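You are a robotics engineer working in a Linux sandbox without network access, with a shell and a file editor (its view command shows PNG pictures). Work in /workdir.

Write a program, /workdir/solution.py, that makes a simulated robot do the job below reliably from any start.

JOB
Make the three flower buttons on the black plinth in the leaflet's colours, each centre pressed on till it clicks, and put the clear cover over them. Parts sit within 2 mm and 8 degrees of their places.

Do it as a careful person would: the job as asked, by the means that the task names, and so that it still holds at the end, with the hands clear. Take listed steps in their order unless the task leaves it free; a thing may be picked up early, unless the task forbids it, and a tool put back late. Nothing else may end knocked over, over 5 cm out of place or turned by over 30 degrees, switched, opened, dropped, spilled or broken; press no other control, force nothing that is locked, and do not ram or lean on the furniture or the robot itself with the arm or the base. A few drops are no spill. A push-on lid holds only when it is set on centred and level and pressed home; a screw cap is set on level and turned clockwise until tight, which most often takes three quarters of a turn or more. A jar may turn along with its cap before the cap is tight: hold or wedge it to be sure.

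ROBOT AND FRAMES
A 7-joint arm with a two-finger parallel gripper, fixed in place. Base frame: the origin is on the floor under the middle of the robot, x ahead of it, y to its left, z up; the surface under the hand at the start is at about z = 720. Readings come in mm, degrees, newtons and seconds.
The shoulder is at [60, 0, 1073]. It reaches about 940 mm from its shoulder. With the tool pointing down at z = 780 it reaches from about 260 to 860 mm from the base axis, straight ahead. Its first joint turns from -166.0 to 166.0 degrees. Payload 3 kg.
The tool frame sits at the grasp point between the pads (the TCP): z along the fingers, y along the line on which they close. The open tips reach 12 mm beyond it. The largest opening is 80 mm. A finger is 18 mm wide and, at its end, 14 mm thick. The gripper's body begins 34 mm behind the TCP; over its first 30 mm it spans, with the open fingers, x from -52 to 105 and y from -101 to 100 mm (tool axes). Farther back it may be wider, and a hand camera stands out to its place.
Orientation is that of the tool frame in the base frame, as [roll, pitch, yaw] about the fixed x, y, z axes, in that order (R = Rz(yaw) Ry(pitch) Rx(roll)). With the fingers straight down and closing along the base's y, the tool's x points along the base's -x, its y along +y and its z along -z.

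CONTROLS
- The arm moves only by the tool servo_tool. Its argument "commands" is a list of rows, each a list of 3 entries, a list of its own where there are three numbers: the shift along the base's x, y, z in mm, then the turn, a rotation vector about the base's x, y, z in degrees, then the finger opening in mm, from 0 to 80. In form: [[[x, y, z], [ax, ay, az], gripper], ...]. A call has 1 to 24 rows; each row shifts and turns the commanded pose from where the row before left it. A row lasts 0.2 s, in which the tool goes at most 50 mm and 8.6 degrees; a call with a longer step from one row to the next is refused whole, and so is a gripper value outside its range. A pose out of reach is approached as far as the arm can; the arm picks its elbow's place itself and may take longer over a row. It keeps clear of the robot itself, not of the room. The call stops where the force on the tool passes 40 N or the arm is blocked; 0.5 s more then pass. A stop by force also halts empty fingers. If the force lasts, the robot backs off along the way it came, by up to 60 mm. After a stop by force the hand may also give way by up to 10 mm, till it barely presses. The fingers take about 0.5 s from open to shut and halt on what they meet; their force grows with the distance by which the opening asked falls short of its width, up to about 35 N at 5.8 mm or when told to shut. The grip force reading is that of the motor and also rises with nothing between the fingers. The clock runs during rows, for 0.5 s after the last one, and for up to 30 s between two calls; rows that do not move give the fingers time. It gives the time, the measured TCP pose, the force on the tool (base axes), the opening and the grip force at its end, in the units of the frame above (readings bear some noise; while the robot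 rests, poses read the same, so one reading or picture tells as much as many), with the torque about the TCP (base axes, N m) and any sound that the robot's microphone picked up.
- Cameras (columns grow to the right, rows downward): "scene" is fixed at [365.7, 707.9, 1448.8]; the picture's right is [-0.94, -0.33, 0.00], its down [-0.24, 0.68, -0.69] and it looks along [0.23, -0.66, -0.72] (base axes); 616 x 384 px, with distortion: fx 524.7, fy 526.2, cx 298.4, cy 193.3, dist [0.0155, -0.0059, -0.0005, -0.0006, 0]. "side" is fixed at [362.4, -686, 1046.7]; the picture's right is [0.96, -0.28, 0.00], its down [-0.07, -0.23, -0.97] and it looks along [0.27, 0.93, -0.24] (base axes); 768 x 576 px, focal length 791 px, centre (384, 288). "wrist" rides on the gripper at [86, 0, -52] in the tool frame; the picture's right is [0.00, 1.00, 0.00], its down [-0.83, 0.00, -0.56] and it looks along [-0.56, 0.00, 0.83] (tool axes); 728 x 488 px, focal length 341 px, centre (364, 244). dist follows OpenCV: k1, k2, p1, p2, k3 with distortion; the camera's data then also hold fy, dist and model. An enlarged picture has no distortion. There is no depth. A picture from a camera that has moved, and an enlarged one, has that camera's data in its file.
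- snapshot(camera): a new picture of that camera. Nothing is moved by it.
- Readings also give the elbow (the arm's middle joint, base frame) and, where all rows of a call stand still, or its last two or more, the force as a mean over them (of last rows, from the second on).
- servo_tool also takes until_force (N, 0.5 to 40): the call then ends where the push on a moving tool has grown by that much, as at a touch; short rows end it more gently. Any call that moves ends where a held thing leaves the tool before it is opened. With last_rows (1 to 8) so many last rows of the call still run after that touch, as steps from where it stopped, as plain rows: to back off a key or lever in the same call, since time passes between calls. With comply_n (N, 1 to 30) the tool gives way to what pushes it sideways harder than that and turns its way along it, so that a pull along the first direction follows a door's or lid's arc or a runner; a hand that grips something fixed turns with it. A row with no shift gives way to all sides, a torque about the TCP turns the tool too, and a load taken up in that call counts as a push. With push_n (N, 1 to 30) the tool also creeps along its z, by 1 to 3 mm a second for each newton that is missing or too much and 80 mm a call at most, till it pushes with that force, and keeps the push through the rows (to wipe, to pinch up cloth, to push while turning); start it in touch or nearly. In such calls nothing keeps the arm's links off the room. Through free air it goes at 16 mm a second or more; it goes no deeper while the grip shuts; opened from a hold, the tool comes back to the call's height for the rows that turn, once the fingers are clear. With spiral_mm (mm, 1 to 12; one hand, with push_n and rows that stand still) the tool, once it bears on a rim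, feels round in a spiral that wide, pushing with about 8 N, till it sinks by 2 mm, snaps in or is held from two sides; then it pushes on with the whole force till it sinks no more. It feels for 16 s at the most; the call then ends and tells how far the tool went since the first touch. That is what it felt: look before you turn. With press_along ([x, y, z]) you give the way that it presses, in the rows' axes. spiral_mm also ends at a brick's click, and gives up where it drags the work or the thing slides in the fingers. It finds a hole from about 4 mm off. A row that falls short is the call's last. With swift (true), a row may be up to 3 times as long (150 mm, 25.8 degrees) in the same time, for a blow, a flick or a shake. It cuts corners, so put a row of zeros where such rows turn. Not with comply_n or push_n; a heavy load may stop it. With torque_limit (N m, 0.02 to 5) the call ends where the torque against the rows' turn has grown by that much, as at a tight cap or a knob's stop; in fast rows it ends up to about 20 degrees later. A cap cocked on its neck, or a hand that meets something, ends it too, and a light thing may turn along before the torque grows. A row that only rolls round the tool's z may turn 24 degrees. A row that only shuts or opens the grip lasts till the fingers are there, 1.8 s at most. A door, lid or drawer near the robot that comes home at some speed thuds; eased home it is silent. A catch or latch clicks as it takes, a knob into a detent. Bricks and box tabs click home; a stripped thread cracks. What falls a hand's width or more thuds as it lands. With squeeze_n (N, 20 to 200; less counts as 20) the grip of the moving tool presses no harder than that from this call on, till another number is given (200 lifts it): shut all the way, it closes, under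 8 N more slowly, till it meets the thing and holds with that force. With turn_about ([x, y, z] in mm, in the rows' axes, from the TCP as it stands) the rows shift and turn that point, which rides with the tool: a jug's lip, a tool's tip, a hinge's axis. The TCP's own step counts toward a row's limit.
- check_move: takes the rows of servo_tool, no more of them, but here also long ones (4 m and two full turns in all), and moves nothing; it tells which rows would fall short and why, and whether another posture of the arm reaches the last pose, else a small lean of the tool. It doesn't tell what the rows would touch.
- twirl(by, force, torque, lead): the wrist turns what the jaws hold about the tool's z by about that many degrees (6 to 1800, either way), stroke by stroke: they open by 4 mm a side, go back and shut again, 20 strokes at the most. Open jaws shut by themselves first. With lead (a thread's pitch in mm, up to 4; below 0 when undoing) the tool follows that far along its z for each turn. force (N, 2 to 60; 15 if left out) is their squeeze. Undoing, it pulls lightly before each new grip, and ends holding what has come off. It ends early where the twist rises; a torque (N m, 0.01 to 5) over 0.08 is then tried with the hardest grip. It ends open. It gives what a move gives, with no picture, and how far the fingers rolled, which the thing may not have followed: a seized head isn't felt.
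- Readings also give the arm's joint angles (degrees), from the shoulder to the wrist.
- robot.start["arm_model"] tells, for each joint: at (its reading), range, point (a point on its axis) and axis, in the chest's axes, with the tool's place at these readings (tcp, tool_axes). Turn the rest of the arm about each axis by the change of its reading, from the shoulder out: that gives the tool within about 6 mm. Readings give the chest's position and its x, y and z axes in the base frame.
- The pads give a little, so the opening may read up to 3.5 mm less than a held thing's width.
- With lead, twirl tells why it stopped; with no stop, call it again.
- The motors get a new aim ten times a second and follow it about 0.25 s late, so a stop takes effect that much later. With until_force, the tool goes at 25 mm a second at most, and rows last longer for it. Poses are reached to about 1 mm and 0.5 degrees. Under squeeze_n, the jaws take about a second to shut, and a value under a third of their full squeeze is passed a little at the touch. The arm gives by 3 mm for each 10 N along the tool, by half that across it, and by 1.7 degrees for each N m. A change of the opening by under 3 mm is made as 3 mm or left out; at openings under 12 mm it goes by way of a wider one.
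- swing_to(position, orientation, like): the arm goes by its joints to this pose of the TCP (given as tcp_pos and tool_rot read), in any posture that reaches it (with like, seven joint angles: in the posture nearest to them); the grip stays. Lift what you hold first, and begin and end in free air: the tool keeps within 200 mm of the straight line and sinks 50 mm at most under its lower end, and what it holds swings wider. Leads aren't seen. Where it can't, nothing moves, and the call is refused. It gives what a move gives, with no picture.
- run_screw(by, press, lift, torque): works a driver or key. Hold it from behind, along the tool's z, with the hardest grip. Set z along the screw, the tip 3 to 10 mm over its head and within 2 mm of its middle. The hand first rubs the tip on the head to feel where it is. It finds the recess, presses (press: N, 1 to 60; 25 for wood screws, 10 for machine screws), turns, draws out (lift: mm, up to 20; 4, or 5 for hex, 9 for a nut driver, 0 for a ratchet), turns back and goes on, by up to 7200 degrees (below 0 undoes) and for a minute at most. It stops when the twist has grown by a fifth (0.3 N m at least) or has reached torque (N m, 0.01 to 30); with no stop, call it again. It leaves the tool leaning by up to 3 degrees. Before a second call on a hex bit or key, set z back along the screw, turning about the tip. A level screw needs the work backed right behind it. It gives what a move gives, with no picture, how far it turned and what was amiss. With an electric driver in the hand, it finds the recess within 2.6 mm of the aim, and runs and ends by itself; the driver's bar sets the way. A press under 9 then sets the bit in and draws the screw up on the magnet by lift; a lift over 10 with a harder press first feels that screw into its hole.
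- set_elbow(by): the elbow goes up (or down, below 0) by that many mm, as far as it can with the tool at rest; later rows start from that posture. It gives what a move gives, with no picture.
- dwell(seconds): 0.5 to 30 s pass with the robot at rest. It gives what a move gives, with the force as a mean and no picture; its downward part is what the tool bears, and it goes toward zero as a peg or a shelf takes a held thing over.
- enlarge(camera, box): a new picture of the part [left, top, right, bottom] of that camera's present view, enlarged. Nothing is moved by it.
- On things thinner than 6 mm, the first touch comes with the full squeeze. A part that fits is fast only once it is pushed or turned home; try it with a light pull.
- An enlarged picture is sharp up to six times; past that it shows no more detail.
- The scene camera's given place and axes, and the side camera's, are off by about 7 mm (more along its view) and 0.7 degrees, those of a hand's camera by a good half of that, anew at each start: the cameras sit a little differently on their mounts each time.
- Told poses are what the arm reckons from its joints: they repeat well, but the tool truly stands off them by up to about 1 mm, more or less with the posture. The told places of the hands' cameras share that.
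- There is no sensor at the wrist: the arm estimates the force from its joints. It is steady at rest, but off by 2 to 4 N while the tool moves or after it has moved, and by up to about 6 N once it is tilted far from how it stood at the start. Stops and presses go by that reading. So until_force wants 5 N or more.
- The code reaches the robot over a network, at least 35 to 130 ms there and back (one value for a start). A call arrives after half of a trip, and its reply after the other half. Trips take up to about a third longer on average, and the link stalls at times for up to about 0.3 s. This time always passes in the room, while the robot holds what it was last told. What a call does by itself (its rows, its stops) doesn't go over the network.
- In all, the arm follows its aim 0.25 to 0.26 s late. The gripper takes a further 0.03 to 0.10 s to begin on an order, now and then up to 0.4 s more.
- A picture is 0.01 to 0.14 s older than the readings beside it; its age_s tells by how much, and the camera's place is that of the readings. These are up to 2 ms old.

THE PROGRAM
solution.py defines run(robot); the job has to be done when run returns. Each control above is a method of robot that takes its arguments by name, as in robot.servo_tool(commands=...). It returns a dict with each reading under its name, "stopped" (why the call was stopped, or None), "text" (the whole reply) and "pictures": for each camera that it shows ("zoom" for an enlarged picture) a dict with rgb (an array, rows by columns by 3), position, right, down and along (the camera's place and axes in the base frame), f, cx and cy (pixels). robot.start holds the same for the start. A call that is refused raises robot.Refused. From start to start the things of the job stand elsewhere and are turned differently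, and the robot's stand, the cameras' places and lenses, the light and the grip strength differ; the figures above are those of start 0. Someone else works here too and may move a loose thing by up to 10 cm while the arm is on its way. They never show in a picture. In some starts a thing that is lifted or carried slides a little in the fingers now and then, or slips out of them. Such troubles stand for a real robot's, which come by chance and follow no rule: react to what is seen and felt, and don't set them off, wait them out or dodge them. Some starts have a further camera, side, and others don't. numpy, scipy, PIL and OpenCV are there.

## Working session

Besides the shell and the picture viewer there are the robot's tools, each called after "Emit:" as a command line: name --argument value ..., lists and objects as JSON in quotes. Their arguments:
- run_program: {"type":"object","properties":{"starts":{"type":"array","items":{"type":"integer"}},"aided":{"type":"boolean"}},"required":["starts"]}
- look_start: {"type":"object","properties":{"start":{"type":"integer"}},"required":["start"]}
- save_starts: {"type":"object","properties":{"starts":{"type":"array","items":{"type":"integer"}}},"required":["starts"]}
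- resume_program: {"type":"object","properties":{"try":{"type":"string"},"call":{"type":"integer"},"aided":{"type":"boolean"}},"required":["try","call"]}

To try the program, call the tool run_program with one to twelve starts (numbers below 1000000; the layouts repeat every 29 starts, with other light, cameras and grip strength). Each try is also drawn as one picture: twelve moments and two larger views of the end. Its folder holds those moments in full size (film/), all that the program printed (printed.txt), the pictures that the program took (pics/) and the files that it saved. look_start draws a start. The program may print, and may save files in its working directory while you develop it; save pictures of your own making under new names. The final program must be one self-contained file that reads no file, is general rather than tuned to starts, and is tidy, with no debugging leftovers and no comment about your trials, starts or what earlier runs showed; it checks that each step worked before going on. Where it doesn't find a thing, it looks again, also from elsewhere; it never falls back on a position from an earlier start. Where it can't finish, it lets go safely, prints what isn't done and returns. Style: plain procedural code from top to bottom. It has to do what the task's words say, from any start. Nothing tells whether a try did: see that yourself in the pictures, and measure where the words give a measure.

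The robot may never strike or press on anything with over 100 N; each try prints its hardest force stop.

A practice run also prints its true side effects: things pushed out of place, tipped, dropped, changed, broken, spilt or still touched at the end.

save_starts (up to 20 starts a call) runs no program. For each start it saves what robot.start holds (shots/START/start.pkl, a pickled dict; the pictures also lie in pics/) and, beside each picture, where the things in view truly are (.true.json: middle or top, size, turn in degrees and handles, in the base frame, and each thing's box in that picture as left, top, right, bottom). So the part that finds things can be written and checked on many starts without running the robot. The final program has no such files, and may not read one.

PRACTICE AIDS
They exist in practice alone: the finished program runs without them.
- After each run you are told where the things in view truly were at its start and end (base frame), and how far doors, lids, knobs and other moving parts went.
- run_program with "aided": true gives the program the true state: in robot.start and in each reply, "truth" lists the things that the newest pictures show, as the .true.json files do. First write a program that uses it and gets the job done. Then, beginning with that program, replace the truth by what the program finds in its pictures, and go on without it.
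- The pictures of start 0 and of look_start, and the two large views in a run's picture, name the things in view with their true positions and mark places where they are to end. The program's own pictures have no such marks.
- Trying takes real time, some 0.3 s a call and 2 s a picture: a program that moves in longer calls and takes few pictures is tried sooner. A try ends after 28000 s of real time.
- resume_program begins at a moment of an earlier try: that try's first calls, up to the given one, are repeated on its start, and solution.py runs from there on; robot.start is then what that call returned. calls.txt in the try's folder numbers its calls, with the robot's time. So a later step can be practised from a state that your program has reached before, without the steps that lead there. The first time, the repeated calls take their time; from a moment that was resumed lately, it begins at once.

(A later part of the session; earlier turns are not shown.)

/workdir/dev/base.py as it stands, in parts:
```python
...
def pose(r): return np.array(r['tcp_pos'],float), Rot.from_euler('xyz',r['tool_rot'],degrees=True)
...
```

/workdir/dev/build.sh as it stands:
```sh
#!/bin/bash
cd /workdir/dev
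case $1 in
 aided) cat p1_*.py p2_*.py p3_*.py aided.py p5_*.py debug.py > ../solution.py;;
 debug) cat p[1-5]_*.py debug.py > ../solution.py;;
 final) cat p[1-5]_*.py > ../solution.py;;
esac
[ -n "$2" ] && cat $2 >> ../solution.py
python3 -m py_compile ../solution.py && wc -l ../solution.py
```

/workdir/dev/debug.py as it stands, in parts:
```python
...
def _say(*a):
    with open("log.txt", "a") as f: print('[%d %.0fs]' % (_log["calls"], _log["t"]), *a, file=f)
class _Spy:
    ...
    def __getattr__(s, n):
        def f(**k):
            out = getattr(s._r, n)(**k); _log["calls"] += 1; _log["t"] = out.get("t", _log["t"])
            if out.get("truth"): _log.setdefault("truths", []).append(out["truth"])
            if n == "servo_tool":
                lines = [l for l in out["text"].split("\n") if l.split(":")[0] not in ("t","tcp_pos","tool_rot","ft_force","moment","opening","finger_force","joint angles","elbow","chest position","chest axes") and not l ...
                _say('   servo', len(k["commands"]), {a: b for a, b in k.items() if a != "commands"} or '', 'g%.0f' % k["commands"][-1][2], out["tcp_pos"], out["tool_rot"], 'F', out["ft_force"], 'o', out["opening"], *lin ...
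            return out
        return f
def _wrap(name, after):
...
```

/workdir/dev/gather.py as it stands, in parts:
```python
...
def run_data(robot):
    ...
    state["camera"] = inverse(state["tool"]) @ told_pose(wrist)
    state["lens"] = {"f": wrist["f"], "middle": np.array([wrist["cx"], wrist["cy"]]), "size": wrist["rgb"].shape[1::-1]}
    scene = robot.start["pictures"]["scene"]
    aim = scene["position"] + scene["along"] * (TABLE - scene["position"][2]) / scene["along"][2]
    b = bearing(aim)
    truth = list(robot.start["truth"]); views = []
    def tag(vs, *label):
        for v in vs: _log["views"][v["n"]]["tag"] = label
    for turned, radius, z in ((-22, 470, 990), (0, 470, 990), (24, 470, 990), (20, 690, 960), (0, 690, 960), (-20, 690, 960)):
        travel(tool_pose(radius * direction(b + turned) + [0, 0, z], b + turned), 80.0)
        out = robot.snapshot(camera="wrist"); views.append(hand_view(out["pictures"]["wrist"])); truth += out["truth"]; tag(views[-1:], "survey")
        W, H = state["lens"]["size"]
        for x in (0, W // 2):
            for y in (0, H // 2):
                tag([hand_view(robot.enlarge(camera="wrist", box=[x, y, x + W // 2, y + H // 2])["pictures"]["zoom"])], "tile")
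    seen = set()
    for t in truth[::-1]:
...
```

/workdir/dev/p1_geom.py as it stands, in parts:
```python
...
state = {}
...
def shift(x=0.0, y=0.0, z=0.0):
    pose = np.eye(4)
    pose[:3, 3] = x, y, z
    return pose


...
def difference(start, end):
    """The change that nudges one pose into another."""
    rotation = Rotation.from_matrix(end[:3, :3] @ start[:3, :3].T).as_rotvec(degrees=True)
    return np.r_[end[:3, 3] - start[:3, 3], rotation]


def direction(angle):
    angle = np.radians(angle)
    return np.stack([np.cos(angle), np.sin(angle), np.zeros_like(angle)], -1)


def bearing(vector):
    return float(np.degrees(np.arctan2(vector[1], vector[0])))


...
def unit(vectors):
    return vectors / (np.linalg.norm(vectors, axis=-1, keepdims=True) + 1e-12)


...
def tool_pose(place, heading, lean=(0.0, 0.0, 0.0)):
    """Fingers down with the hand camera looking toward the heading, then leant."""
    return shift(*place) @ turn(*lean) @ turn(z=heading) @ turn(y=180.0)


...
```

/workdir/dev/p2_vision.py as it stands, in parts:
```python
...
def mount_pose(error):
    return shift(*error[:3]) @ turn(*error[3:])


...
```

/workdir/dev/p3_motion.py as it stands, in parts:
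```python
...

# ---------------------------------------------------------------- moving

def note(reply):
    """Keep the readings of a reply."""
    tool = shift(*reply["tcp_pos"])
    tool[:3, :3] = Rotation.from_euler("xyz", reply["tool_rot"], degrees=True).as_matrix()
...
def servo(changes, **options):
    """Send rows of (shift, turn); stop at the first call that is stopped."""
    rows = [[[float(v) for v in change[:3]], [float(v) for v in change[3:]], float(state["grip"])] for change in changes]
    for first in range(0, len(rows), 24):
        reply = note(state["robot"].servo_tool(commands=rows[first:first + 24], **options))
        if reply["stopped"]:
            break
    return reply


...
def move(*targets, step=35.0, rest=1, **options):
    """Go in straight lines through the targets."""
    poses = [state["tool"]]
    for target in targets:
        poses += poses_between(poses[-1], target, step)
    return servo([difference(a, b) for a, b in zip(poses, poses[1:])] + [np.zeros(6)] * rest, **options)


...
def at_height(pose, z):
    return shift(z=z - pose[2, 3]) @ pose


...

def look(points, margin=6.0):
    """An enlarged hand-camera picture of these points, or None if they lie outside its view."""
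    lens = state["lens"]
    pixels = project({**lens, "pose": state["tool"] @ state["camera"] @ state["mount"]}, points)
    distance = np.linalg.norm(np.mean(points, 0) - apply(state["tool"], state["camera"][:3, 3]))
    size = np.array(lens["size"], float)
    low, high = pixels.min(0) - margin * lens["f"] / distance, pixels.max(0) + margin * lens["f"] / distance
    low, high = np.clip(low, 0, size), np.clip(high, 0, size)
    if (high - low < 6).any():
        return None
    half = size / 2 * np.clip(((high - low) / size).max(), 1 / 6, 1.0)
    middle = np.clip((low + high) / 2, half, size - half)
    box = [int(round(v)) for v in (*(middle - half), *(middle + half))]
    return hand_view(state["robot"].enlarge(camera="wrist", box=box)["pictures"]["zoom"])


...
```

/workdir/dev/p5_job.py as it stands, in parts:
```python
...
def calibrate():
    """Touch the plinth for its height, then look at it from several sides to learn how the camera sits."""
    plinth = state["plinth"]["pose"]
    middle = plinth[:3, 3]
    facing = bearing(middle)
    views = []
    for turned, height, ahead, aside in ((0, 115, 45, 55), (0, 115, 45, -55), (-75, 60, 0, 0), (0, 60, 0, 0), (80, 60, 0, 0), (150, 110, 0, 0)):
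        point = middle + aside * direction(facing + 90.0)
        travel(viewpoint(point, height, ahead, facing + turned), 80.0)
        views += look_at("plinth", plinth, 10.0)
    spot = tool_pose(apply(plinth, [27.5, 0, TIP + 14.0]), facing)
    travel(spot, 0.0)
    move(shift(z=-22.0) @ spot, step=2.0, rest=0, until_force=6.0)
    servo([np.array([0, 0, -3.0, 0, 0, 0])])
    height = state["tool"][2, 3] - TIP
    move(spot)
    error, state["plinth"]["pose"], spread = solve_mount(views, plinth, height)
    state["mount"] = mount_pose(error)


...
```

Emit:
run_program --starts '[6]' --aided true

```text
start 6: the program ran to its end; ended at 5 s after 54 calls; force stops 0; side effects: none; picture: runs/021_start6/film.png
truly, at the start (base frame, mm): sample plinth middle [198.0, 572.0, 733.0], turned 89.0 degrees; button back middle [443.0, 573.0, 730.0], turned 77.0 degrees; large orange petal ring middle [-32.0, 650.0, 742.0], turned 24.0 degrees; small white petal ring middle [0.0, 748.0, 742.0], turned 55.0 degrees; button back middle [408.0, 776.0, 730.0], turned -165.0 degrees; large pink petal ring middle [-63.0, 719.0, 742.0], turned 41.0 degrees; small yellow petal ring middle [61.0, 611.0, 742.0], turned 72.0 degrees; button back middle [333.0, 580.0, 730.0], turned -17.0 degrees; large green petal ring middle [-2.0, 583.0, 742.0], turned 58.0 degrees; small red petal ring middle [30.0, 679.0, 742.0], turned 89.0 degrees; clear cover middle [202.0, 773.0, 737.0], turned 5.0 degrees; button centre middle [282.0, 558.0, 725.0], turned -145.0 degrees; button centre middle [283.0, 451.0, 725.0], turned -37.0 degrees; button centre middle [350.0, 678.0, 725.0], turned 15.0 degrees
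truly, at the end (base frame, mm): sample plinth middle [198.0, 572.0, 733.0], turned 89.0 degrees; button back middle [443.0, 573.0, 730.0], turned 77.0 degrees; large orange petal ring middle [-32.0, 650.0, 742.0], turned 24.0 degrees; small white petal ring middle [0.0, 748.0, 742.0], turned 55.0 degrees; button back middle [408.0, 776.0, 730.0], turned -165.0 degrees; large pink petal ring middle [-63.0, 719.0, 742.0], turned 41.0 degrees; small yellow petal ring middle [61.0, 611.0, 742.0], turned 72.0 degrees; button back middle [333.0, 580.0, 730.0], turned -17.0 degrees; large green petal ring middle [-2.0, 583.0, 742.0], turned 58.0 degrees; small red petal ring middle [30.0, 679.0, 742.0], turned 89.0 degrees; clear cover middle [202.0, 773.0, 737.0], turned 5.0 degrees; button centre middle [282.0, 558.0, 725.0], turned -145.0 degrees; button centre middle [283.0, 451.0, 725.0], turned -37.0 degrees; button centre middle [350.0, 678.0, 725.0], turned 15.0 degrees
10.652786493301392 33
```

```bash
cd /workdir; python3 - <<'E'
import re,collections
L=open('/workdir/runs/021_start6/log.txt').read().split('\n')
G=[eval(l[5:]) for l in L if l.startswith('True')]
G.sort(key=lambda p:-p[-1][0])
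for g in G[:8]: print([[int(v) for v in q] for q in g])
print(collections.Counter(re.sub(r'.*\(row \d+: ([^;]*);.*',r'\1',l)[:60] for l in L if l.startswith('False')))
E
```

```text
[[-270, 360, 1170, -20], [-430, 210, 1300, 10], [-410, 260, 1310, 60], [-470, 70, 1230, 20], [-400, -50, 1180, 50], [-80, -80, 1330, 90]]
[[-270, 360, 1170, -20], [-430, 210, 1300, 10], [-410, 260, 1310, 60], [-470, 70, 1230, 20], [-400, -50, 1180, 50], [-120, -70, 1310, 60]]
[[-270, 360, 1170, -20], [-430, 210, 1300, 10], [-410, 260, 1310, 60], [-470, 70, 1230, 20], [-430, 20, 1260, 40], [-120, -90, 1290, 60]]
[[-270, 360, 1170, -20], [-150, 400, 1170, -60]]
[[-270, 360, 1170, -20], [-430, 210, 1300, 10], [-410, 260, 1310, 60], [-470, 70, 1230, 20], [-400, -50, 1180, 50], [-150, -100, 1160, 30]]
[[-270, 360, 1170, -20], [-430, 210, 1300, 10], [-410, 260, 1310, 60], [-470, 70, 1230, 20], [-400, -50, 1180, 50], [-170, -180, 1120, 70]]
[[-270, 360, 1170, -20], [-430, 210, 1300, 10], [-410, 260, 1310, 60], [-470, 70, 1230, 20], [-400, -50, 1180, 50], [-180, -160, 1360, 80]]
[[-270, 360, 1170, -20], [-430, 210, 1300, 10], [-410, 260, 1310, 60], [-470, 70, 1230, 20], [-400, -50, 1180, 50], [-180, 30, 1080, 70]]
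Counter({"the arm would meet the robot's body": 10, 'joint 2, 7 at its end (1 is at the shoulder)': 9, 'joint 7 at its end (1 is at the shoulder)': 3})
```

```bash
cd /workdir; cat > dev/t2.py <<'E'

def run(robot):
    import time, re, itertools
    state.clear(); state.update(robot=robot, clicks=0, grip=80.0)
    note(robot.start)
    here = state["tool"][:3, 3]
    def chk(path):
        P = np.array([np.r_[here, 0]] + path, float); D = np.diff(P, axis=0)
        try: r = robot.check_move(commands=[[[float(v) for v in d[:3]], [0, 0, float(d[3])], 80] for d in D])
        except robot.Refused as e: return "refused " + str(e)
        return r["text"]
    f = open("log.txt", "w")
    for z1, a1, z2, y2, a2, a3 in itertools.product((1150, 1300), (30, 70), (1300, 1420), (-100, -200, -300), (30, 90, 150), (0, 80, 170)):
        path = [(-380, 250, z1, 10), (-380, -50, z1, a1), (-60, y2, z2, a2), (200, y2, z2, (a2 + a3) / 2), (450, 0, 1150, a3)]
        t = chk(path); ok = "every row is in reach" in t
        print(ok, path[1:], "" if ok else t[:140].replace("\n", " "), file=f, flush=True)
E
dev/build.sh aided /workdir/dev/t2.py
```

```text
953 ../solution.py
```

Emit:
run_program --starts '[325]' --aided true

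```text
start 325: the program ran to its end; ended at 13 s after 216 calls; force stops 0; side effects: none; picture: runs/022_start325/film.png
truly, at the start (base frame, mm): sample plinth middle [198.0, 572.0, 733.0], turned 89.0 degrees; button back middle [443.0, 573.0, 730.0], turned 77.0 degrees; large orange petal ring middle [-32.0, 650.0, 742.0], turned 24.0 degrees; small white petal ring middle [0.0, 748.0, 742.0], turned 55.0 degrees; button back middle [408.0, 776.0, 730.0], turned -165.0 degrees; large pink petal ring middle [-63.0, 719.0, 742.0], turned 41.0 degrees; small yellow petal ring middle [61.0, 611.0, 742.0], turned 72.0 degrees; button back middle [333.0, 580.0, 730.0], turned -17.0 degrees; large green petal ring middle [-2.0, 583.0, 742.0], turned 58.0 degrees; small red petal ring middle [30.0, 679.0, 742.0], turned 89.0 degrees; clear cover middle [202.0, 773.0, 737.0], turned 5.0 degrees; button centre middle [281.0, 558.0, 725.0], turned -145.0 degrees; button centre middle [283.0, 451.0, 725.0], turned -37.0 degrees; button centre middle [350.0, 678.0, 725.0], turned 15.0 degrees
truly, at the end (base frame, mm): sample plinth middle [198.0, 572.0, 733.0], turned 89.0 degrees; button back middle [443.0, 573.0, 730.0], turned 77.0 degrees; large orange petal ring middle [-32.0, 650.0, 742.0], turned 24.0 degrees; small white petal ring middle [0.0, 748.0, 742.0], turned 55.0 degrees; button back middle [408.0, 776.0, 730.0], turned -165.0 degrees; large pink petal ring middle [-63.0, 719.0, 742.0], turned 41.0 degrees; small yellow petal ring middle [61.0, 611.0, 742.0], turned 72.0 degrees; button back middle [333.0, 580.0, 730.0], turned -17.0 degrees; large green petal ring middle [-2.0, 583.0, 742.0], turned 58.0 degrees;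 small red petal ring middle [30.0, 679.0, 742.0], turned 89.0 degrees; clear cover middle [202.0, 773.0, 737.0], turned 5.0 degrees; button centre middle [281.0, 558.0, 725.0], turned -145.0 degrees; button centre middle [283.0, 451.0, 725.0], turned -37.0 degrees; button centre middle [350.0, 678.0, 725.0], turned 15.0 degrees
```

```bash
cd /workdir; python3 - <<'E'
import re,collections
L=open('/workdir/runs/022_start325/log.txt').read().split('\n')
G=[l for l in L if l.startswith('True')]; print(len(G),len(L))
for g in G[::max(1,len(G)//14)]: print(g)
print(collections.Counter(re.sub(r'.*\((row \d+: [^;]*);.*',r'\1',l)[:40] for l in L if l.startswith('False')))
E
```

```text
88 217
True [(-380, -50, 1150, 30), (-60, -100, 1300, 30), (200, -100, 1300, 15.0), (450, 0, 1150, 0)] 
True [(-380, -50, 1150, 30), (-60, -200, 1300, 30), (200, -200, 1300, 15.0), (450, 0, 1150, 0)] 
True [(-380, -50, 1150, 30), (-60, -100, 1420, 90), (200, -100, 1420, 85.0), (450, 0, 1150, 80)] 
True [(-380, -50, 1150, 30), (-60, -200, 1420, 150), (200, -200, 1420, 75.0), (450, 0, 1150, 0)] 
True [(-380, -50, 1150, 70), (-60, -100, 1300, 150), (200, -100, 1300, 115.0), (450, 0, 1150, 80)] 
True [(-380, -50, 1150, 70), (-60, -100, 1420, 30), (200, -100, 1420, 55.0), (450, 0, 1150, 80)] 
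True [(-380, -50, 1150, 70), (-60, -100, 1420, 150), (200, -100, 1420, 115.0), (450, 0, 1150, 80)] 
True [(-380, -50, 1300, 30), (-60, -100, 1300, 90), (200, -100, 1300, 45.0), (450, 0, 1150, 0)] 
True [(-380, -50, 1300, 30), (-60, -200, 1300, 30), (200, -200, 1300, 15.0), (450, 0, 1150, 0)] 
True [(-380, -50, 1300, 30), (-60, -100, 1420, 90), (200, -100, 1420, 45.0), (450, 0, 1150, 0)] 
True [(-380, -50, 1300, 30), (-60, -200, 1420, 90), (200, -200, 1420, 45.0), (450, 0, 1150, 0)] 
True [(-380, -50, 1300, 70), (-60, -100, 1300, 90), (200, -100, 1300, 85.0), (450, 0, 1150, 80)] 
True [(-380, -50, 1300, 70), (-60, -200, 1300, 30), (200, -200, 1300, 55.0), (450, 0, 1150, 80)] 
True [(-380, -50, 1300, 70), (-60, -100, 1420, 30), (200, -100, 1420, 100.0), (450, 0, 1150, 170)] 
True [(-380, -50, 1300, 70), (-60, -100, 1420, 150), (200, -100, 1420, 160.0), (450, 0, 1150, 170)] 
Counter({'row 5: joint 1, 2 at its end (1 is at th': 60, "row 4: the arm would meet the robot's bo": 25, 'row 5: joint 2, 7 at its end (1 is at th': 12, "row 3: the arm would meet the robot's bo": 12, "row 5: the arm would meet the robot's bo": 11, 'row 5: joint 2 at its end (1 is at the s': 8})
```

```bash
cd /workdir
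python3 - <<'E'
p='/workdir/dev/p3_motion.py'; s=open(p).read()
s=s.replace('''def look(points, margin=6.0):''','''def rows_of(changes):
    return [[[float(v) for v in change[:3]], [float(v) for v in change[3:]], float(state["grip"])] for change in changes]


def reachable(*targets):
    poses = [state["tool"], *targets]
    reply = state["robot"].check_move(commands=rows_of([difference(a, b) for a, b in zip(poses, poses[1:])]))
    return "would fall short" not in reply


def swing(target):
    """Go to a pose in free air by the joints, into the arm's natural posture."""
    angles = Rotation.from_matrix(target[:3, :3]).as_euler("xyz", degrees=True)
    try:
        note(state["robot"].swing_to(position=target[:3, 3].tolist(), orientation=angles.tolist(),
                                     like=[bearing(target[:3, 3]), 0, 0, 130, 0, 50, 0]))
    except state["robot"].Refused:
        move(target)


def unwind(target):
    """Reach the first pose. An arm that begins behind the robot's mast has to come over the shoulder."""
    if state["tool"][0, 3] < 0 and not reachable(at_height(target, state["tool"][2, 3])):
        way = [state["tool"]] + [tool_pose(place, heading) for *place, heading in OVER_THE_SHOULDER]
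        for start, end in zip(way, way[1:]):
            servo([difference(start, end) / 12] * 12)
    swing(target)


def look(points, margin=6.0):''')
s=s.replace('''    rows = [[[float(v) for v in change[:3]], [float(v) for v in change[3:]], float(state["grip"])] for change in changes]
    for first''','''    rows = rows_of(changes)
    for first''')
s=s.replace("# ---------------------------------------------------------------- moving\n","""# ---------------------------------------------------------------- moving

OVER_THE_SHOULDER = ((-380, 250, 1200, 10), (-380, -50, 1200, 30), (-60, -150, 1330, 30), (200, -150, 1330, 15), (450, 0, 1150, 0))

""")
open(p,'w').write(s)
p='/workdir/dev/gather.py'; s=open(p).read()
s=s.replace("""    for turned, radius, z in ((-22""","""    unwind(tool_pose(470 * direction(b - 22) + [0, 0, 990], b - 22))
    for turned, radius, z in ((-22""")
open(p,'w').write(s)
p='/workdir/dev/debug.py'; s=open(p).read()
s=s.replace("""            return out
        return f""","""            if n in ("swing_to", "check_move"): _say('   ' + n, out.get("tcp_pos"), out.get("joint angles"), out["text"][:100] if n == "check_move" else out["stopped"])
            return out
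        return f""")
open(p,'w').write(s)
p='/workdir/dev/p5_job.py'; s=open(p).read()
s=s.replace("move(shift(z=-22.0) @ spot, step=2.0","move(shift(z=-22.0) @ spot, step=1.0")
open(p,'w').write(s)
E
dev/build.sh aided /workdir/dev/gather.py
```

```text
1051 ../solution.py
```

Emit:
run_program --starts '[6,325]' --aided true

```text
start 6: the program ran to its end; ended at 113 s after 88 calls; force stops 0; side effects: none; picture: runs/023_start6/film.png
truly, at the start (base frame, mm): sample plinth middle [198.0, 572.0, 733.0], turned 89.0 degrees; button back middle [443.0, 573.0, 730.0], turned 77.0 degrees; large orange petal ring middle [-32.0, 650.0, 742.0], turned 24.0 degrees; small white petal ring middle [0.0, 748.0, 742.0], turned 55.0 degrees; button back middle [408.0, 776.0, 730.0], turned -165.0 degrees; large pink petal ring middle [-63.0, 719.0, 742.0], turned 41.0 degrees; small yellow petal ring middle [61.0, 611.0, 742.0], turned 72.0 degrees; button back middle [333.0, 580.0, 730.0], turned -17.0 degrees; large green petal ring middle [-2.0, 583.0, 742.0], turned 58.0 degrees; small red petal ring middle [30.0, 679.0, 742.0], turned 89.0 degrees; clear cover middle [202.0, 773.0, 737.0], turned 5.0 degrees; button centre middle [282.0, 558.0, 725.0], turned -145.0 degrees; button centre middle [283.0, 451.0, 725.0], turned -37.0 degrees; button centre middle [350.0, 678.0, 725.0], turned 15.0 degrees
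truly, at the end (base frame, mm): sample plinth middle [198.0, 572.0, 733.0], turned 89.0 degrees; button back middle [443.0, 573.0, 730.0], turned 77.0 degrees; large orange petal ring middle [-32.0, 650.0, 742.0], turned 24.0 degrees; small white petal ring middle [0.0, 748.0, 742.0], turned 55.0 degrees; button back middle [408.0, 776.0, 730.0], turned -165.0 degrees; large pink petal ring middle [-63.0, 719.0, 742.0], turned 41.0 degrees; small yellow petal ring middle [61.0, 611.0, 742.0], turned 72.0 degrees; button back middle [333.0, 580.0, 730.0], turned -17.0 degrees; large green petal ring middle [-2.0, 583.0, 742.0], turned 58.0 degrees; small red petal ring middle [30.0, 679.0, 742.0], turned 89.0 degrees; clear cover middle [269.0, 754.0, 737.0], turned 3.0 degrees; button centre middle [282.0, 558.0, 725.0], turned -145.0 degrees; button centre middle [283.0, 451.0, 725.0], turned -37.0 degrees; button centre middle [350.0, 678.0, 725.0], turned 15.0 degrees; green sieve middle [557.0, 580.0, 734.0], turned 9.0 degrees; parts rail middle [395.0, 665.0, 729.0], turned 90.0 degrees

start 325: the program ran to its end; ended at 111 s after 88 calls; force stops 0; side effects: none; picture: runs/023_start325/film.png
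truly, at the start (base frame, mm): sample plinth middle [198.0, 572.0, 733.0], turned 89.0 degrees; button back middle [443.0, 573.0, 730.0], turned 77.0 degrees; large orange petal ring middle [-32.0, 650.0, 742.0], turned 24.0 degrees; small white petal ring middle [0.0, 748.0, 742.0], turned 55.0 degrees; button back middle [408.0, 776.0, 730.0], turned -165.0 degrees; large pink petal ring middle [-63.0, 719.0, 742.0], turned 41.0 degrees; small yellow petal ring middle [61.0, 611.0, 742.0], turned 72.0 degrees; button back middle [333.0, 580.0, 730.0], turned -17.0 degrees; large green petal ring middle [-2.0, 583.0, 742.0], turned 58.0 degrees; small red petal ring middle [30.0, 679.0, 742.0], turned 89.0 degrees; clear cover middle [202.0, 773.0, 737.0], turned 5.0 degrees; button centre middle [281.0, 558.0, 725.0], turned -145.0 degrees; button centre middle [283.0, 451.0, 725.0], turned -37.0 degrees; button centre middle [350.0, 678.0, 725.0], turned 15.0 degrees
truly, at the end (base frame, mm): sample plinth middle [198.0, 572.0, 733.0], turned 89.0 degrees; button back middle [443.0, 573.0, 730.0], turned 77.0 degrees; large orange petal ring middle [-32.0, 650.0, 742.0], turned 24.0 degrees; small white petal ring middle [0.0, 748.0, 742.0], turned 55.0 degrees; button back middle [408.0, 776.0, 730.0], turned -165.0 degrees; large pink petal ring middle [-63.0, 719.0, 742.0], turned 41.0 degrees; small yellow petal ring middle [61.0, 611.0, 742.0], turned 72.0 degrees; button back middle [333.0, 580.0, 730.0], turned -17.0 degrees; large green petal ring middle [-2.0, 583.0, 742.0], turned 58.0 degrees; small red petal ring middle [30.0, 679.0, 742.0], turned 89.0 degrees; clear cover middle [202.0, 773.0, 737.0], turned 5.0 degrees; button centre middle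 [281.0, 558.0, 725.0], turned -145.0 degrees; button centre middle [283.0, 451.0, 725.0], turned -37.0 degrees; button centre middle [350.0, 678.0, 725.0], turned 15.0 degrees; green sieve middle [557.0, 580.0, 734.0], turned 9.0 degrees; parts rail middle [395.0, 665.0, 729.0], turned 90.0 degrees
```

```bash
cd /workdir; for s in 6 325; do head -9 runs/023_start$s/log.txt | cut -c1-200; grep -c "out of reach" runs/023_start$s/log.txt; grep mount runs/023_start$s/log.txt; done
```

```text
[1 0s]    check_move None None would fall short: row 1 (row 1: the arm would meet the robot's body; short by 336.0 mm and 40.0 degr
[2 3s]    servo 12  g80 [-380.3, 249.4, 1200.0] [-179.9, 0.0, -170.2] F [0.5, 0.2, 0.3] o 80.0
[3 6s]    servo 12  g80 [-380.3, -50.8, 1200.3] [-179.9, 0.0, -150.1] F [0.1, 0.4, -0.5] o 80.0
[4 9s]    servo 12  g80 [-60.0, -150.7, 1329.6] [179.8, -0.2, -149.9] F [-0.2, -0.6, 0.0] o 80.0
[5 12s]    servo 12  g80 [200.2, -150.0, 1329.7] [179.9, 0.0, -165.2] F [-0.3, 0.8, -0.5] o 80.0
[6 15s]    servo 12  g80 [449.7, -0.2, 1149.3] [180.0, -0.3, -179.8] F [-0.6, 0.0, 0.5] o 80.0
[7 18s]    swing_to [275.7, 380.8, 990.1] [56.7, -12.3, 3.8, 145.4, 1.1, 47.1, 5.7] None
[8 19s]    servo 4  g80 [275.7, 380.7, 990.0] [-180.0, -0.1, -126.1] F [0.1, 0.6, -0.6] o 80.0 mean force: [0.06, 0.61, -0.53]
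[14 22s]    servo 9  g80 [113.2, 456.5, 989.6] [179.9, 0.4, -103.7] F [-1.0, 0.1, -0.3] o 80.0 mean force: [-1.23, 0.35, -0.2]
0
[59 65s] mount [-1.85  0.21 -0.39  0.21 -0.37  0.12] [198.5  571.72 747.3 ] yaw 88.6 tilt 0.1 spread 0.34
[1 0s]    check_move None None would fall short: row 1 (row 1: the arm would meet the robot's body; short by 338.0 mm and 37.0 degr
[2 3s]    servo 12  g80 [-380.1, 249.1, 1200.3] [179.9, 0.2, -170.0] F [1.1, 0.9, -1.2] o 80.1
[3 6s]    servo 12  g80 [-379.3, -51.3, 1200.2] [179.8, 0.0, -149.9] F [1.0, -0.2, -1.8] o 80.1
[4 9s]    servo 12  g80 [-59.7, -149.9, 1329.0] [179.8, -0.2, -149.8] F [0.1, -1.0, -2.4] o 80.1
[5 12s]    servo 12  g80 [200.2, -150.1, 1329.3] [179.9, -0.2, -165.0] F [-0.8, -1.3, 0.0] o 80.1
[6 15s]    servo 12  g80 [450.0, 0.3, 1148.9] [-179.7, -0.4, 179.9] F [0.8, -1.3, 0.0] o 80.1
[7 18s]    swing_to [289.2, 371.1, 989.6] [53.9, -12.7, 4.5, 145.9, 1.2, 46.6, 5.4] None
[8 19s]    servo 4  g80 [288.3, 370.6, 990.4] [179.9, -0.2, -127.9] F [-0.7, 0.0, -0.4] o 80.1 mean force: [-0.29, -0.32, -0.31]
[14 22s]    servo 9  g80 [128.2, 451.8, 989.6] [180.0, 0.1, -105.9] F [1.9, 0.1, -0.2] o 80.1 mean force: [1.49, 0.26, -0.08]
0
[59 64s] mount [ 2.8   1.95 10.45 -0.14  0.52  0.62] [197.48 572.08 747.3 ] yaw 88.4 tilt 0.1 spread 0.28
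```

```bash
cd /workdir
cat > dev/ds.py <<'E'
exec(open('/workdir/dev/off.py').read())
DIRS=sorted([d for d in glob.glob('/workdir/runs/01[1-4]_start*')+glob.glob('/workdir/runs/023_*') if d!='/workdir/runs/012_start6'],key=lambda d:int(d.split('start')[1]))
def num(d): return int(d.split('start')[1])
def dirof(n): return [d for d in DIRS if num(d)==n][0]
def load(d,tags=None):
    l=pickle.load(open(d+'/log.pkl','rb'))
    files=[f for f in sorted(glob.glob(d+'/pics/*.png'),key=lambda f:int(os.path.basename(f).split('_')[0])) if not os.path.basename(f).startswith('000')]
    keys=sorted(l['views']); assert len(keys)==len(files),(d,len(keys),len(files))
    V=[]
    for k,f in zip(keys,files):
        v=dict(l['views'][k]); v['n']=k; v['file']=f; v.setdefault('tag',('cal',))
        if tags and v['tag'][0] not in tags: continue
        v['rgb']=cv2.imread(f)[:,:,::-1].copy(); v['pose']=v['told'].copy(); V.append(v)
    l['V']=V
    T={}
    for tr in [json.load(open(f))['things'] for f in glob.glob('/workdir/shots/%d/pics/*.true.json'%num(d))]+l['truths'][:30]:
        for t in tr:
            if not any(k[0]==t['name'] and np.hypot(k[1]-t['centre'][0],k[2]-t['centre'][1])<5 for k in T): T[(t['name'],*t['centre'][:2])]=t
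    l['T']=list(T.values())
    c=json.load(open(d+'/pics/000_scene.json')); p,a=np.array(c['position']),np.array(c['along']); l['aim']=p+a*(720-p[2])/a[2]
    if os.path.exists('/workdir/dev/mounts.pkl'): l['best']=pickle.load(open('/workdir/dev/mounts.pkl','rb')).get(num(d))
    return l
def tagged(l,*t): return [v for v in l['V'] if v['tag'][0] in t]
def setmount(l,e):
    state['mount']=mount_pose(np.array(e))
    for v in l['V']: v['pose']=v['told']@state['mount']
def true(l,word): return [t for t in l['T'] if word in t['name']]
def errof(M): return np.r_[M[:3,3],Rotation.from_matrix(M[:3,:3]).as_rotvec(degrees=True)]
E
cat > dev/cal2.py <<'E'
exec(open('/workdir/dev/ds.py').read())
def matches(views):
    sift=cv2.SIFT_create(contrastThreshold=0.012,enable_precise_upscale=True)
    F=[sift.detectAndCompute(cv2.cvtColor(v['rgb'],cv2.COLOR_RGB2GRAY),None) for v in views]
    out=[]
    for i,a in enumerate(views):
        for j,b in enumerate(views[:i]):
            m=[x for x,y in cv2.BFMatcher().knnMatch(F[i][1],F[j][1],k=2) if x.distance<0.8*y.distance]
            for x in m: out.append((i,j,*((np.array(F[i][0][x.queryIdx].pt)-a['middle'])/a['f']),1,*((np.array(F[j][0][x.trainIdx].pt)-b['middle'])/b['f']),1))
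    return np.array(out)
def tri(views,M,e):
    P=np.array([v['told']@mount_pose(e) for v in views]); A,B=P[M[:,0].astype(int)],P[M[:,1].astype(int)]
    ra=unit(np.einsum('nij,nj->ni',A[:,:3,:3],M[:,2:5])); rb=unit(np.einsum('nij,nj->ni',B[:,:3,:3],M[:,5:8]))
    n=np.cross(ra,rb); base=B[:,:3,3]-A[:,:3,3]; sq=(n*n).sum(1)+1e-9
    ta=(np.cross(base,rb)*n).sum(1)/sq; tb=(np.cross(base,ra)*n).sum(1)/sq
    return A[:,:3,3]+ta[:,None]*ra,(unit(n)*base).sum(1),np.minimum(ta,tb),sq
if __name__=='__main__':
  for d in DIRS:
    l=load(d,('survey',)); V=l['V']; t0=time.time(); M=matches(V)
    p,miss,t,sq=tri(V,M,np.zeros(6)); ok=(abs(miss)<12)&(t>150)&(t<800)&(sq>0.02); M=M[ok]
    s=least_squares(lambda e:np.r_[tri(V,M,e)[1],0.5*e[:3]/4,0.5*e[3:]/0.5],np.zeros(6),loss='cauchy',f_scale=0.7)
    print(num(d),len(M),s.x,'med %.2f'%np.median(abs(s.fun)),'| old',errof(l['mount']),'%.1fs'%(time.time()-t0))
E
python3 dev/cal2.py
```

```text
0 786 [-2.35  1.39  0.43  0.21 -0.34  0.3 ] med 0.38 | old [-2.9   0.68  0.72  0.18 -0.38  0.46] 0.5s
1 579 [-4.41 -4.98 -0.4  -0.36 -0.22 -0.18] med 0.41 | old [-3.77 -4.04 -0.1  -0.32 -0.25 -0.25] 0.5s
2 824 [ 4.13  6.12 -0.58 -0.19 -0.12 -0.15] med 0.51 | old [ 2.55 -0.12  7.37 -0.16 -0.11 -0.05] 0.7s
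3 665 [-3.22 -1.68 -0.61 -0.2   0.25  0.24] med 0.64 | old [-2.82  5.24 -2.91  1.15  0.14 -0.08] 0.7s
4 661 [-3.6  -0.8   2.42  0.19 -0.37  0.35] med 0.57 | old [-2.44  2.11 -2.    0.25 -0.54  0.27] 0.5s
5 452 [-2.66  5.76 -6.04  0.13  0.23  0.07] med 0.73 | old [-2.9   1.99 -0.22  0.09  0.04  0.28] 0.5s
6 712 [-2.25 -8.85 13.96  0.31 -0.34  0.15] med 0.35 | old [-1.85  0.21 -0.39  0.21 -0.37  0.12] 0.5s
7 669 [ 3.51  2.52  1.56 -0.22  0.14  0.11] med 0.42 | old [-25.29   9.75  10.16   3.35   7.11   7.91] 0.5s
8 776 [ 0.84 -2.59 11.47  0.01 -0.56  0.39] med 0.55 | old [ 1.88  3.27  2.96  0.02 -0.7   0.43] 0.6s
9 686 [-1.22  0.3   2.96 -0.01 -0.18 -0.41] med 0.37 | old [-1.34  1.46  3.3  -0.01 -0.27 -0.3 ] 0.5s
10 471 [ -0.91  -0.33 -10.13   0.23  -0.39  -0.1 ] med 0.54 | old [-6.6   3.49 -1.64  1.35  2.14 -0.42] 0.5s
11 906 [ 0.85  8.53 -3.47  0.06 -0.34 -0.03] med 0.35 | old [ 0.05  5.96 -1.73 -0.09 -0.29 -0.09] 0.7s
12 657 [ 1.86 -4.36  1.24  0.61  0.09  0.39] med 0.34 | old [ 2.37  1.06 -5.36  0.35  0.26  0.29] 0.5s
13 842 [ 1.29 -5.67 -1.91 -0.06  0.12  0.29] med 0.52 | old [ 2.29  5.13 -4.89  1.18 -0.3   0.14] 0.7s
14 489 [-2.43  2.67  3.76  0.35  0.19  0.07] med 0.63 | old [-2.85  1.69  7.03  0.09  0.18  0.12] 0.6s
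15 540 [-2.37  2.48 -2.39  0.09 -0.06  0.42] med 0.43 | old [  0.07 -14.35   6.05  -1.42   1.34   0.94] 0.6s
16 656 [-6.01 -2.5   1.36  0.2  -0.35  0.67] med 0.53 | old [-5.11  0.28 -1.23  0.29  0.02  0.55] 0.5s
17 605 [ 2.97 -1.76 -1.37  0.02 -0.01 -0.04] med 0.49 | old [ 1.91  0.55 -1.17  0.34  0.02 -0.17] 0.5s
18 472 [-1.23 -3.02 -3.   -0.44 -0.04  0.02] med 0.71 | old [-0.39 -5.25  0.27 -0.46 -0.06 -0.04] 0.4s
19 856 [ -4.06 -13.8   -1.73   0.04   0.11   0.24] med 0.40 | old [ 1.57 -0.21 -8.1   1.5  -2.06  1.38] 0.7s
20 581 [-0.83 -0.12  4.45  0.12 -0.15 -0.17] med 0.41 | old [-0.99 -2.13  7.08 -0.02 -0.11 -0.1 ] 0.4s
21 790 [ 1.13  9.9  -4.52  0.03 -0.01 -0.24] med 0.51 | old [ 0.46  4.93  3.63  0.01 -0.03 -0.12] 0.6s
22 552 [ 0.59  0.98  1.19  0.19 -0.08 -0.09] med 0.62 | old [ 0.93 -0.92  6.05  0.23 -0.09 -0.15] 0.4s
23 478 [ 4.98 -2.82  0.06  0.21 -0.07 -0.59] med 0.49 | old [ 5.3  -4.69  2.29 -0.03 -0.09 -0.67] 0.4s
24 666 [ -0.75   0.21 -13.63  -0.56   0.32  -0.07] med 0.57 | old [-3.06  6.19 -1.42  1.99  1.07  0.97] 0.7s
25 471 [-1.37 -0.9   0.28  0.02 -0.25  0.05] med 0.57 | old [ 0.44 -1.19  0.17 -0.   -0.45  0.14] 0.5s
26 1080 [-0.92 -7.71  0.53  0.01  0.25 -0.25] med 0.34 | old [-2.19 -4.74 -4.1  -0.06  0.31 -0.29] 0.6s
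27 472 [ 1.46  3.79  3.44  0.29 -0.04  0.14] med 0.75 | old [ 1.76 -3.51  5.34  0.56  1.    1.78] 0.5s
28 390 [-2.35  3.01  0.6   0.19  0.31  0.36] med 0.79 | old [-1.92  1.29  3.77  0.25  0.28  0.31] 0.5s
325 686 [  2.18 -20.8   42.84  -0.12   0.68   0.58] med 0.54 | old [ 2.8   1.95 10.45 -0.14  0.52  0.62] 0.6s
```

```bash
cd /workdir; ls; ls dev; wc -l dev/*.py; cat dev/build.sh
```

```text
__pycache__
dev
pics
runs
shots
solution.py
start0
aided.py
base.py
build.sh
cal1.py
cal2.py
cams.py
debug.py
ds.py
gather.py
lf1.py
m.png
m2.png
m3.png
m4.png
meas1.py
meas2.py
mont.py
off.py
p1_geom.py
p2_vision.py
p3_motion.py
p5_job.py
summ.py
summ2.py
t1.py
t2.py
t3.py
tile.py
util.py
   32 dev/aided.py
   15 dev/base.py
   28 dev/cal1.py
   22 dev/cal2.py
    8 dev/cams.py
   52 dev/debug.py
   28 dev/ds.py
   81 dev/gather.py
   27 dev/lf1.py
   41 dev/meas1.py
   17 dev/meas2.py
   11 dev/mont.py
   24 dev/off.py
  115 dev/p1_geom.py
  306 dev/p2_vision.py
  209 dev/p3_motion.py
  256 dev/p5_job.py
   14 dev/summ.py
    9 dev/summ2.py
   15 dev/t1.py
   16 dev/t2.py
   19 dev/t3.py
   13 dev/tile.py
   20 dev/util.py
 1378 total
#!/bin/bash
cd /workdir/dev
case $1 in
 aided) cat p1_*.py p2_*.py p3_*.py aided.py p5_*.py debug.py > ../solution.py;;
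 debug) cat p[1-5]_*.py debug.py > ../solution.py;;
 final) cat p[1-5]_*.py > ../solution.py;;
esac
[ -n "$2" ] && cat $2 >> ../solution.py
python3 -m py_compile ../solution.py && wc -l ../solution.py
```

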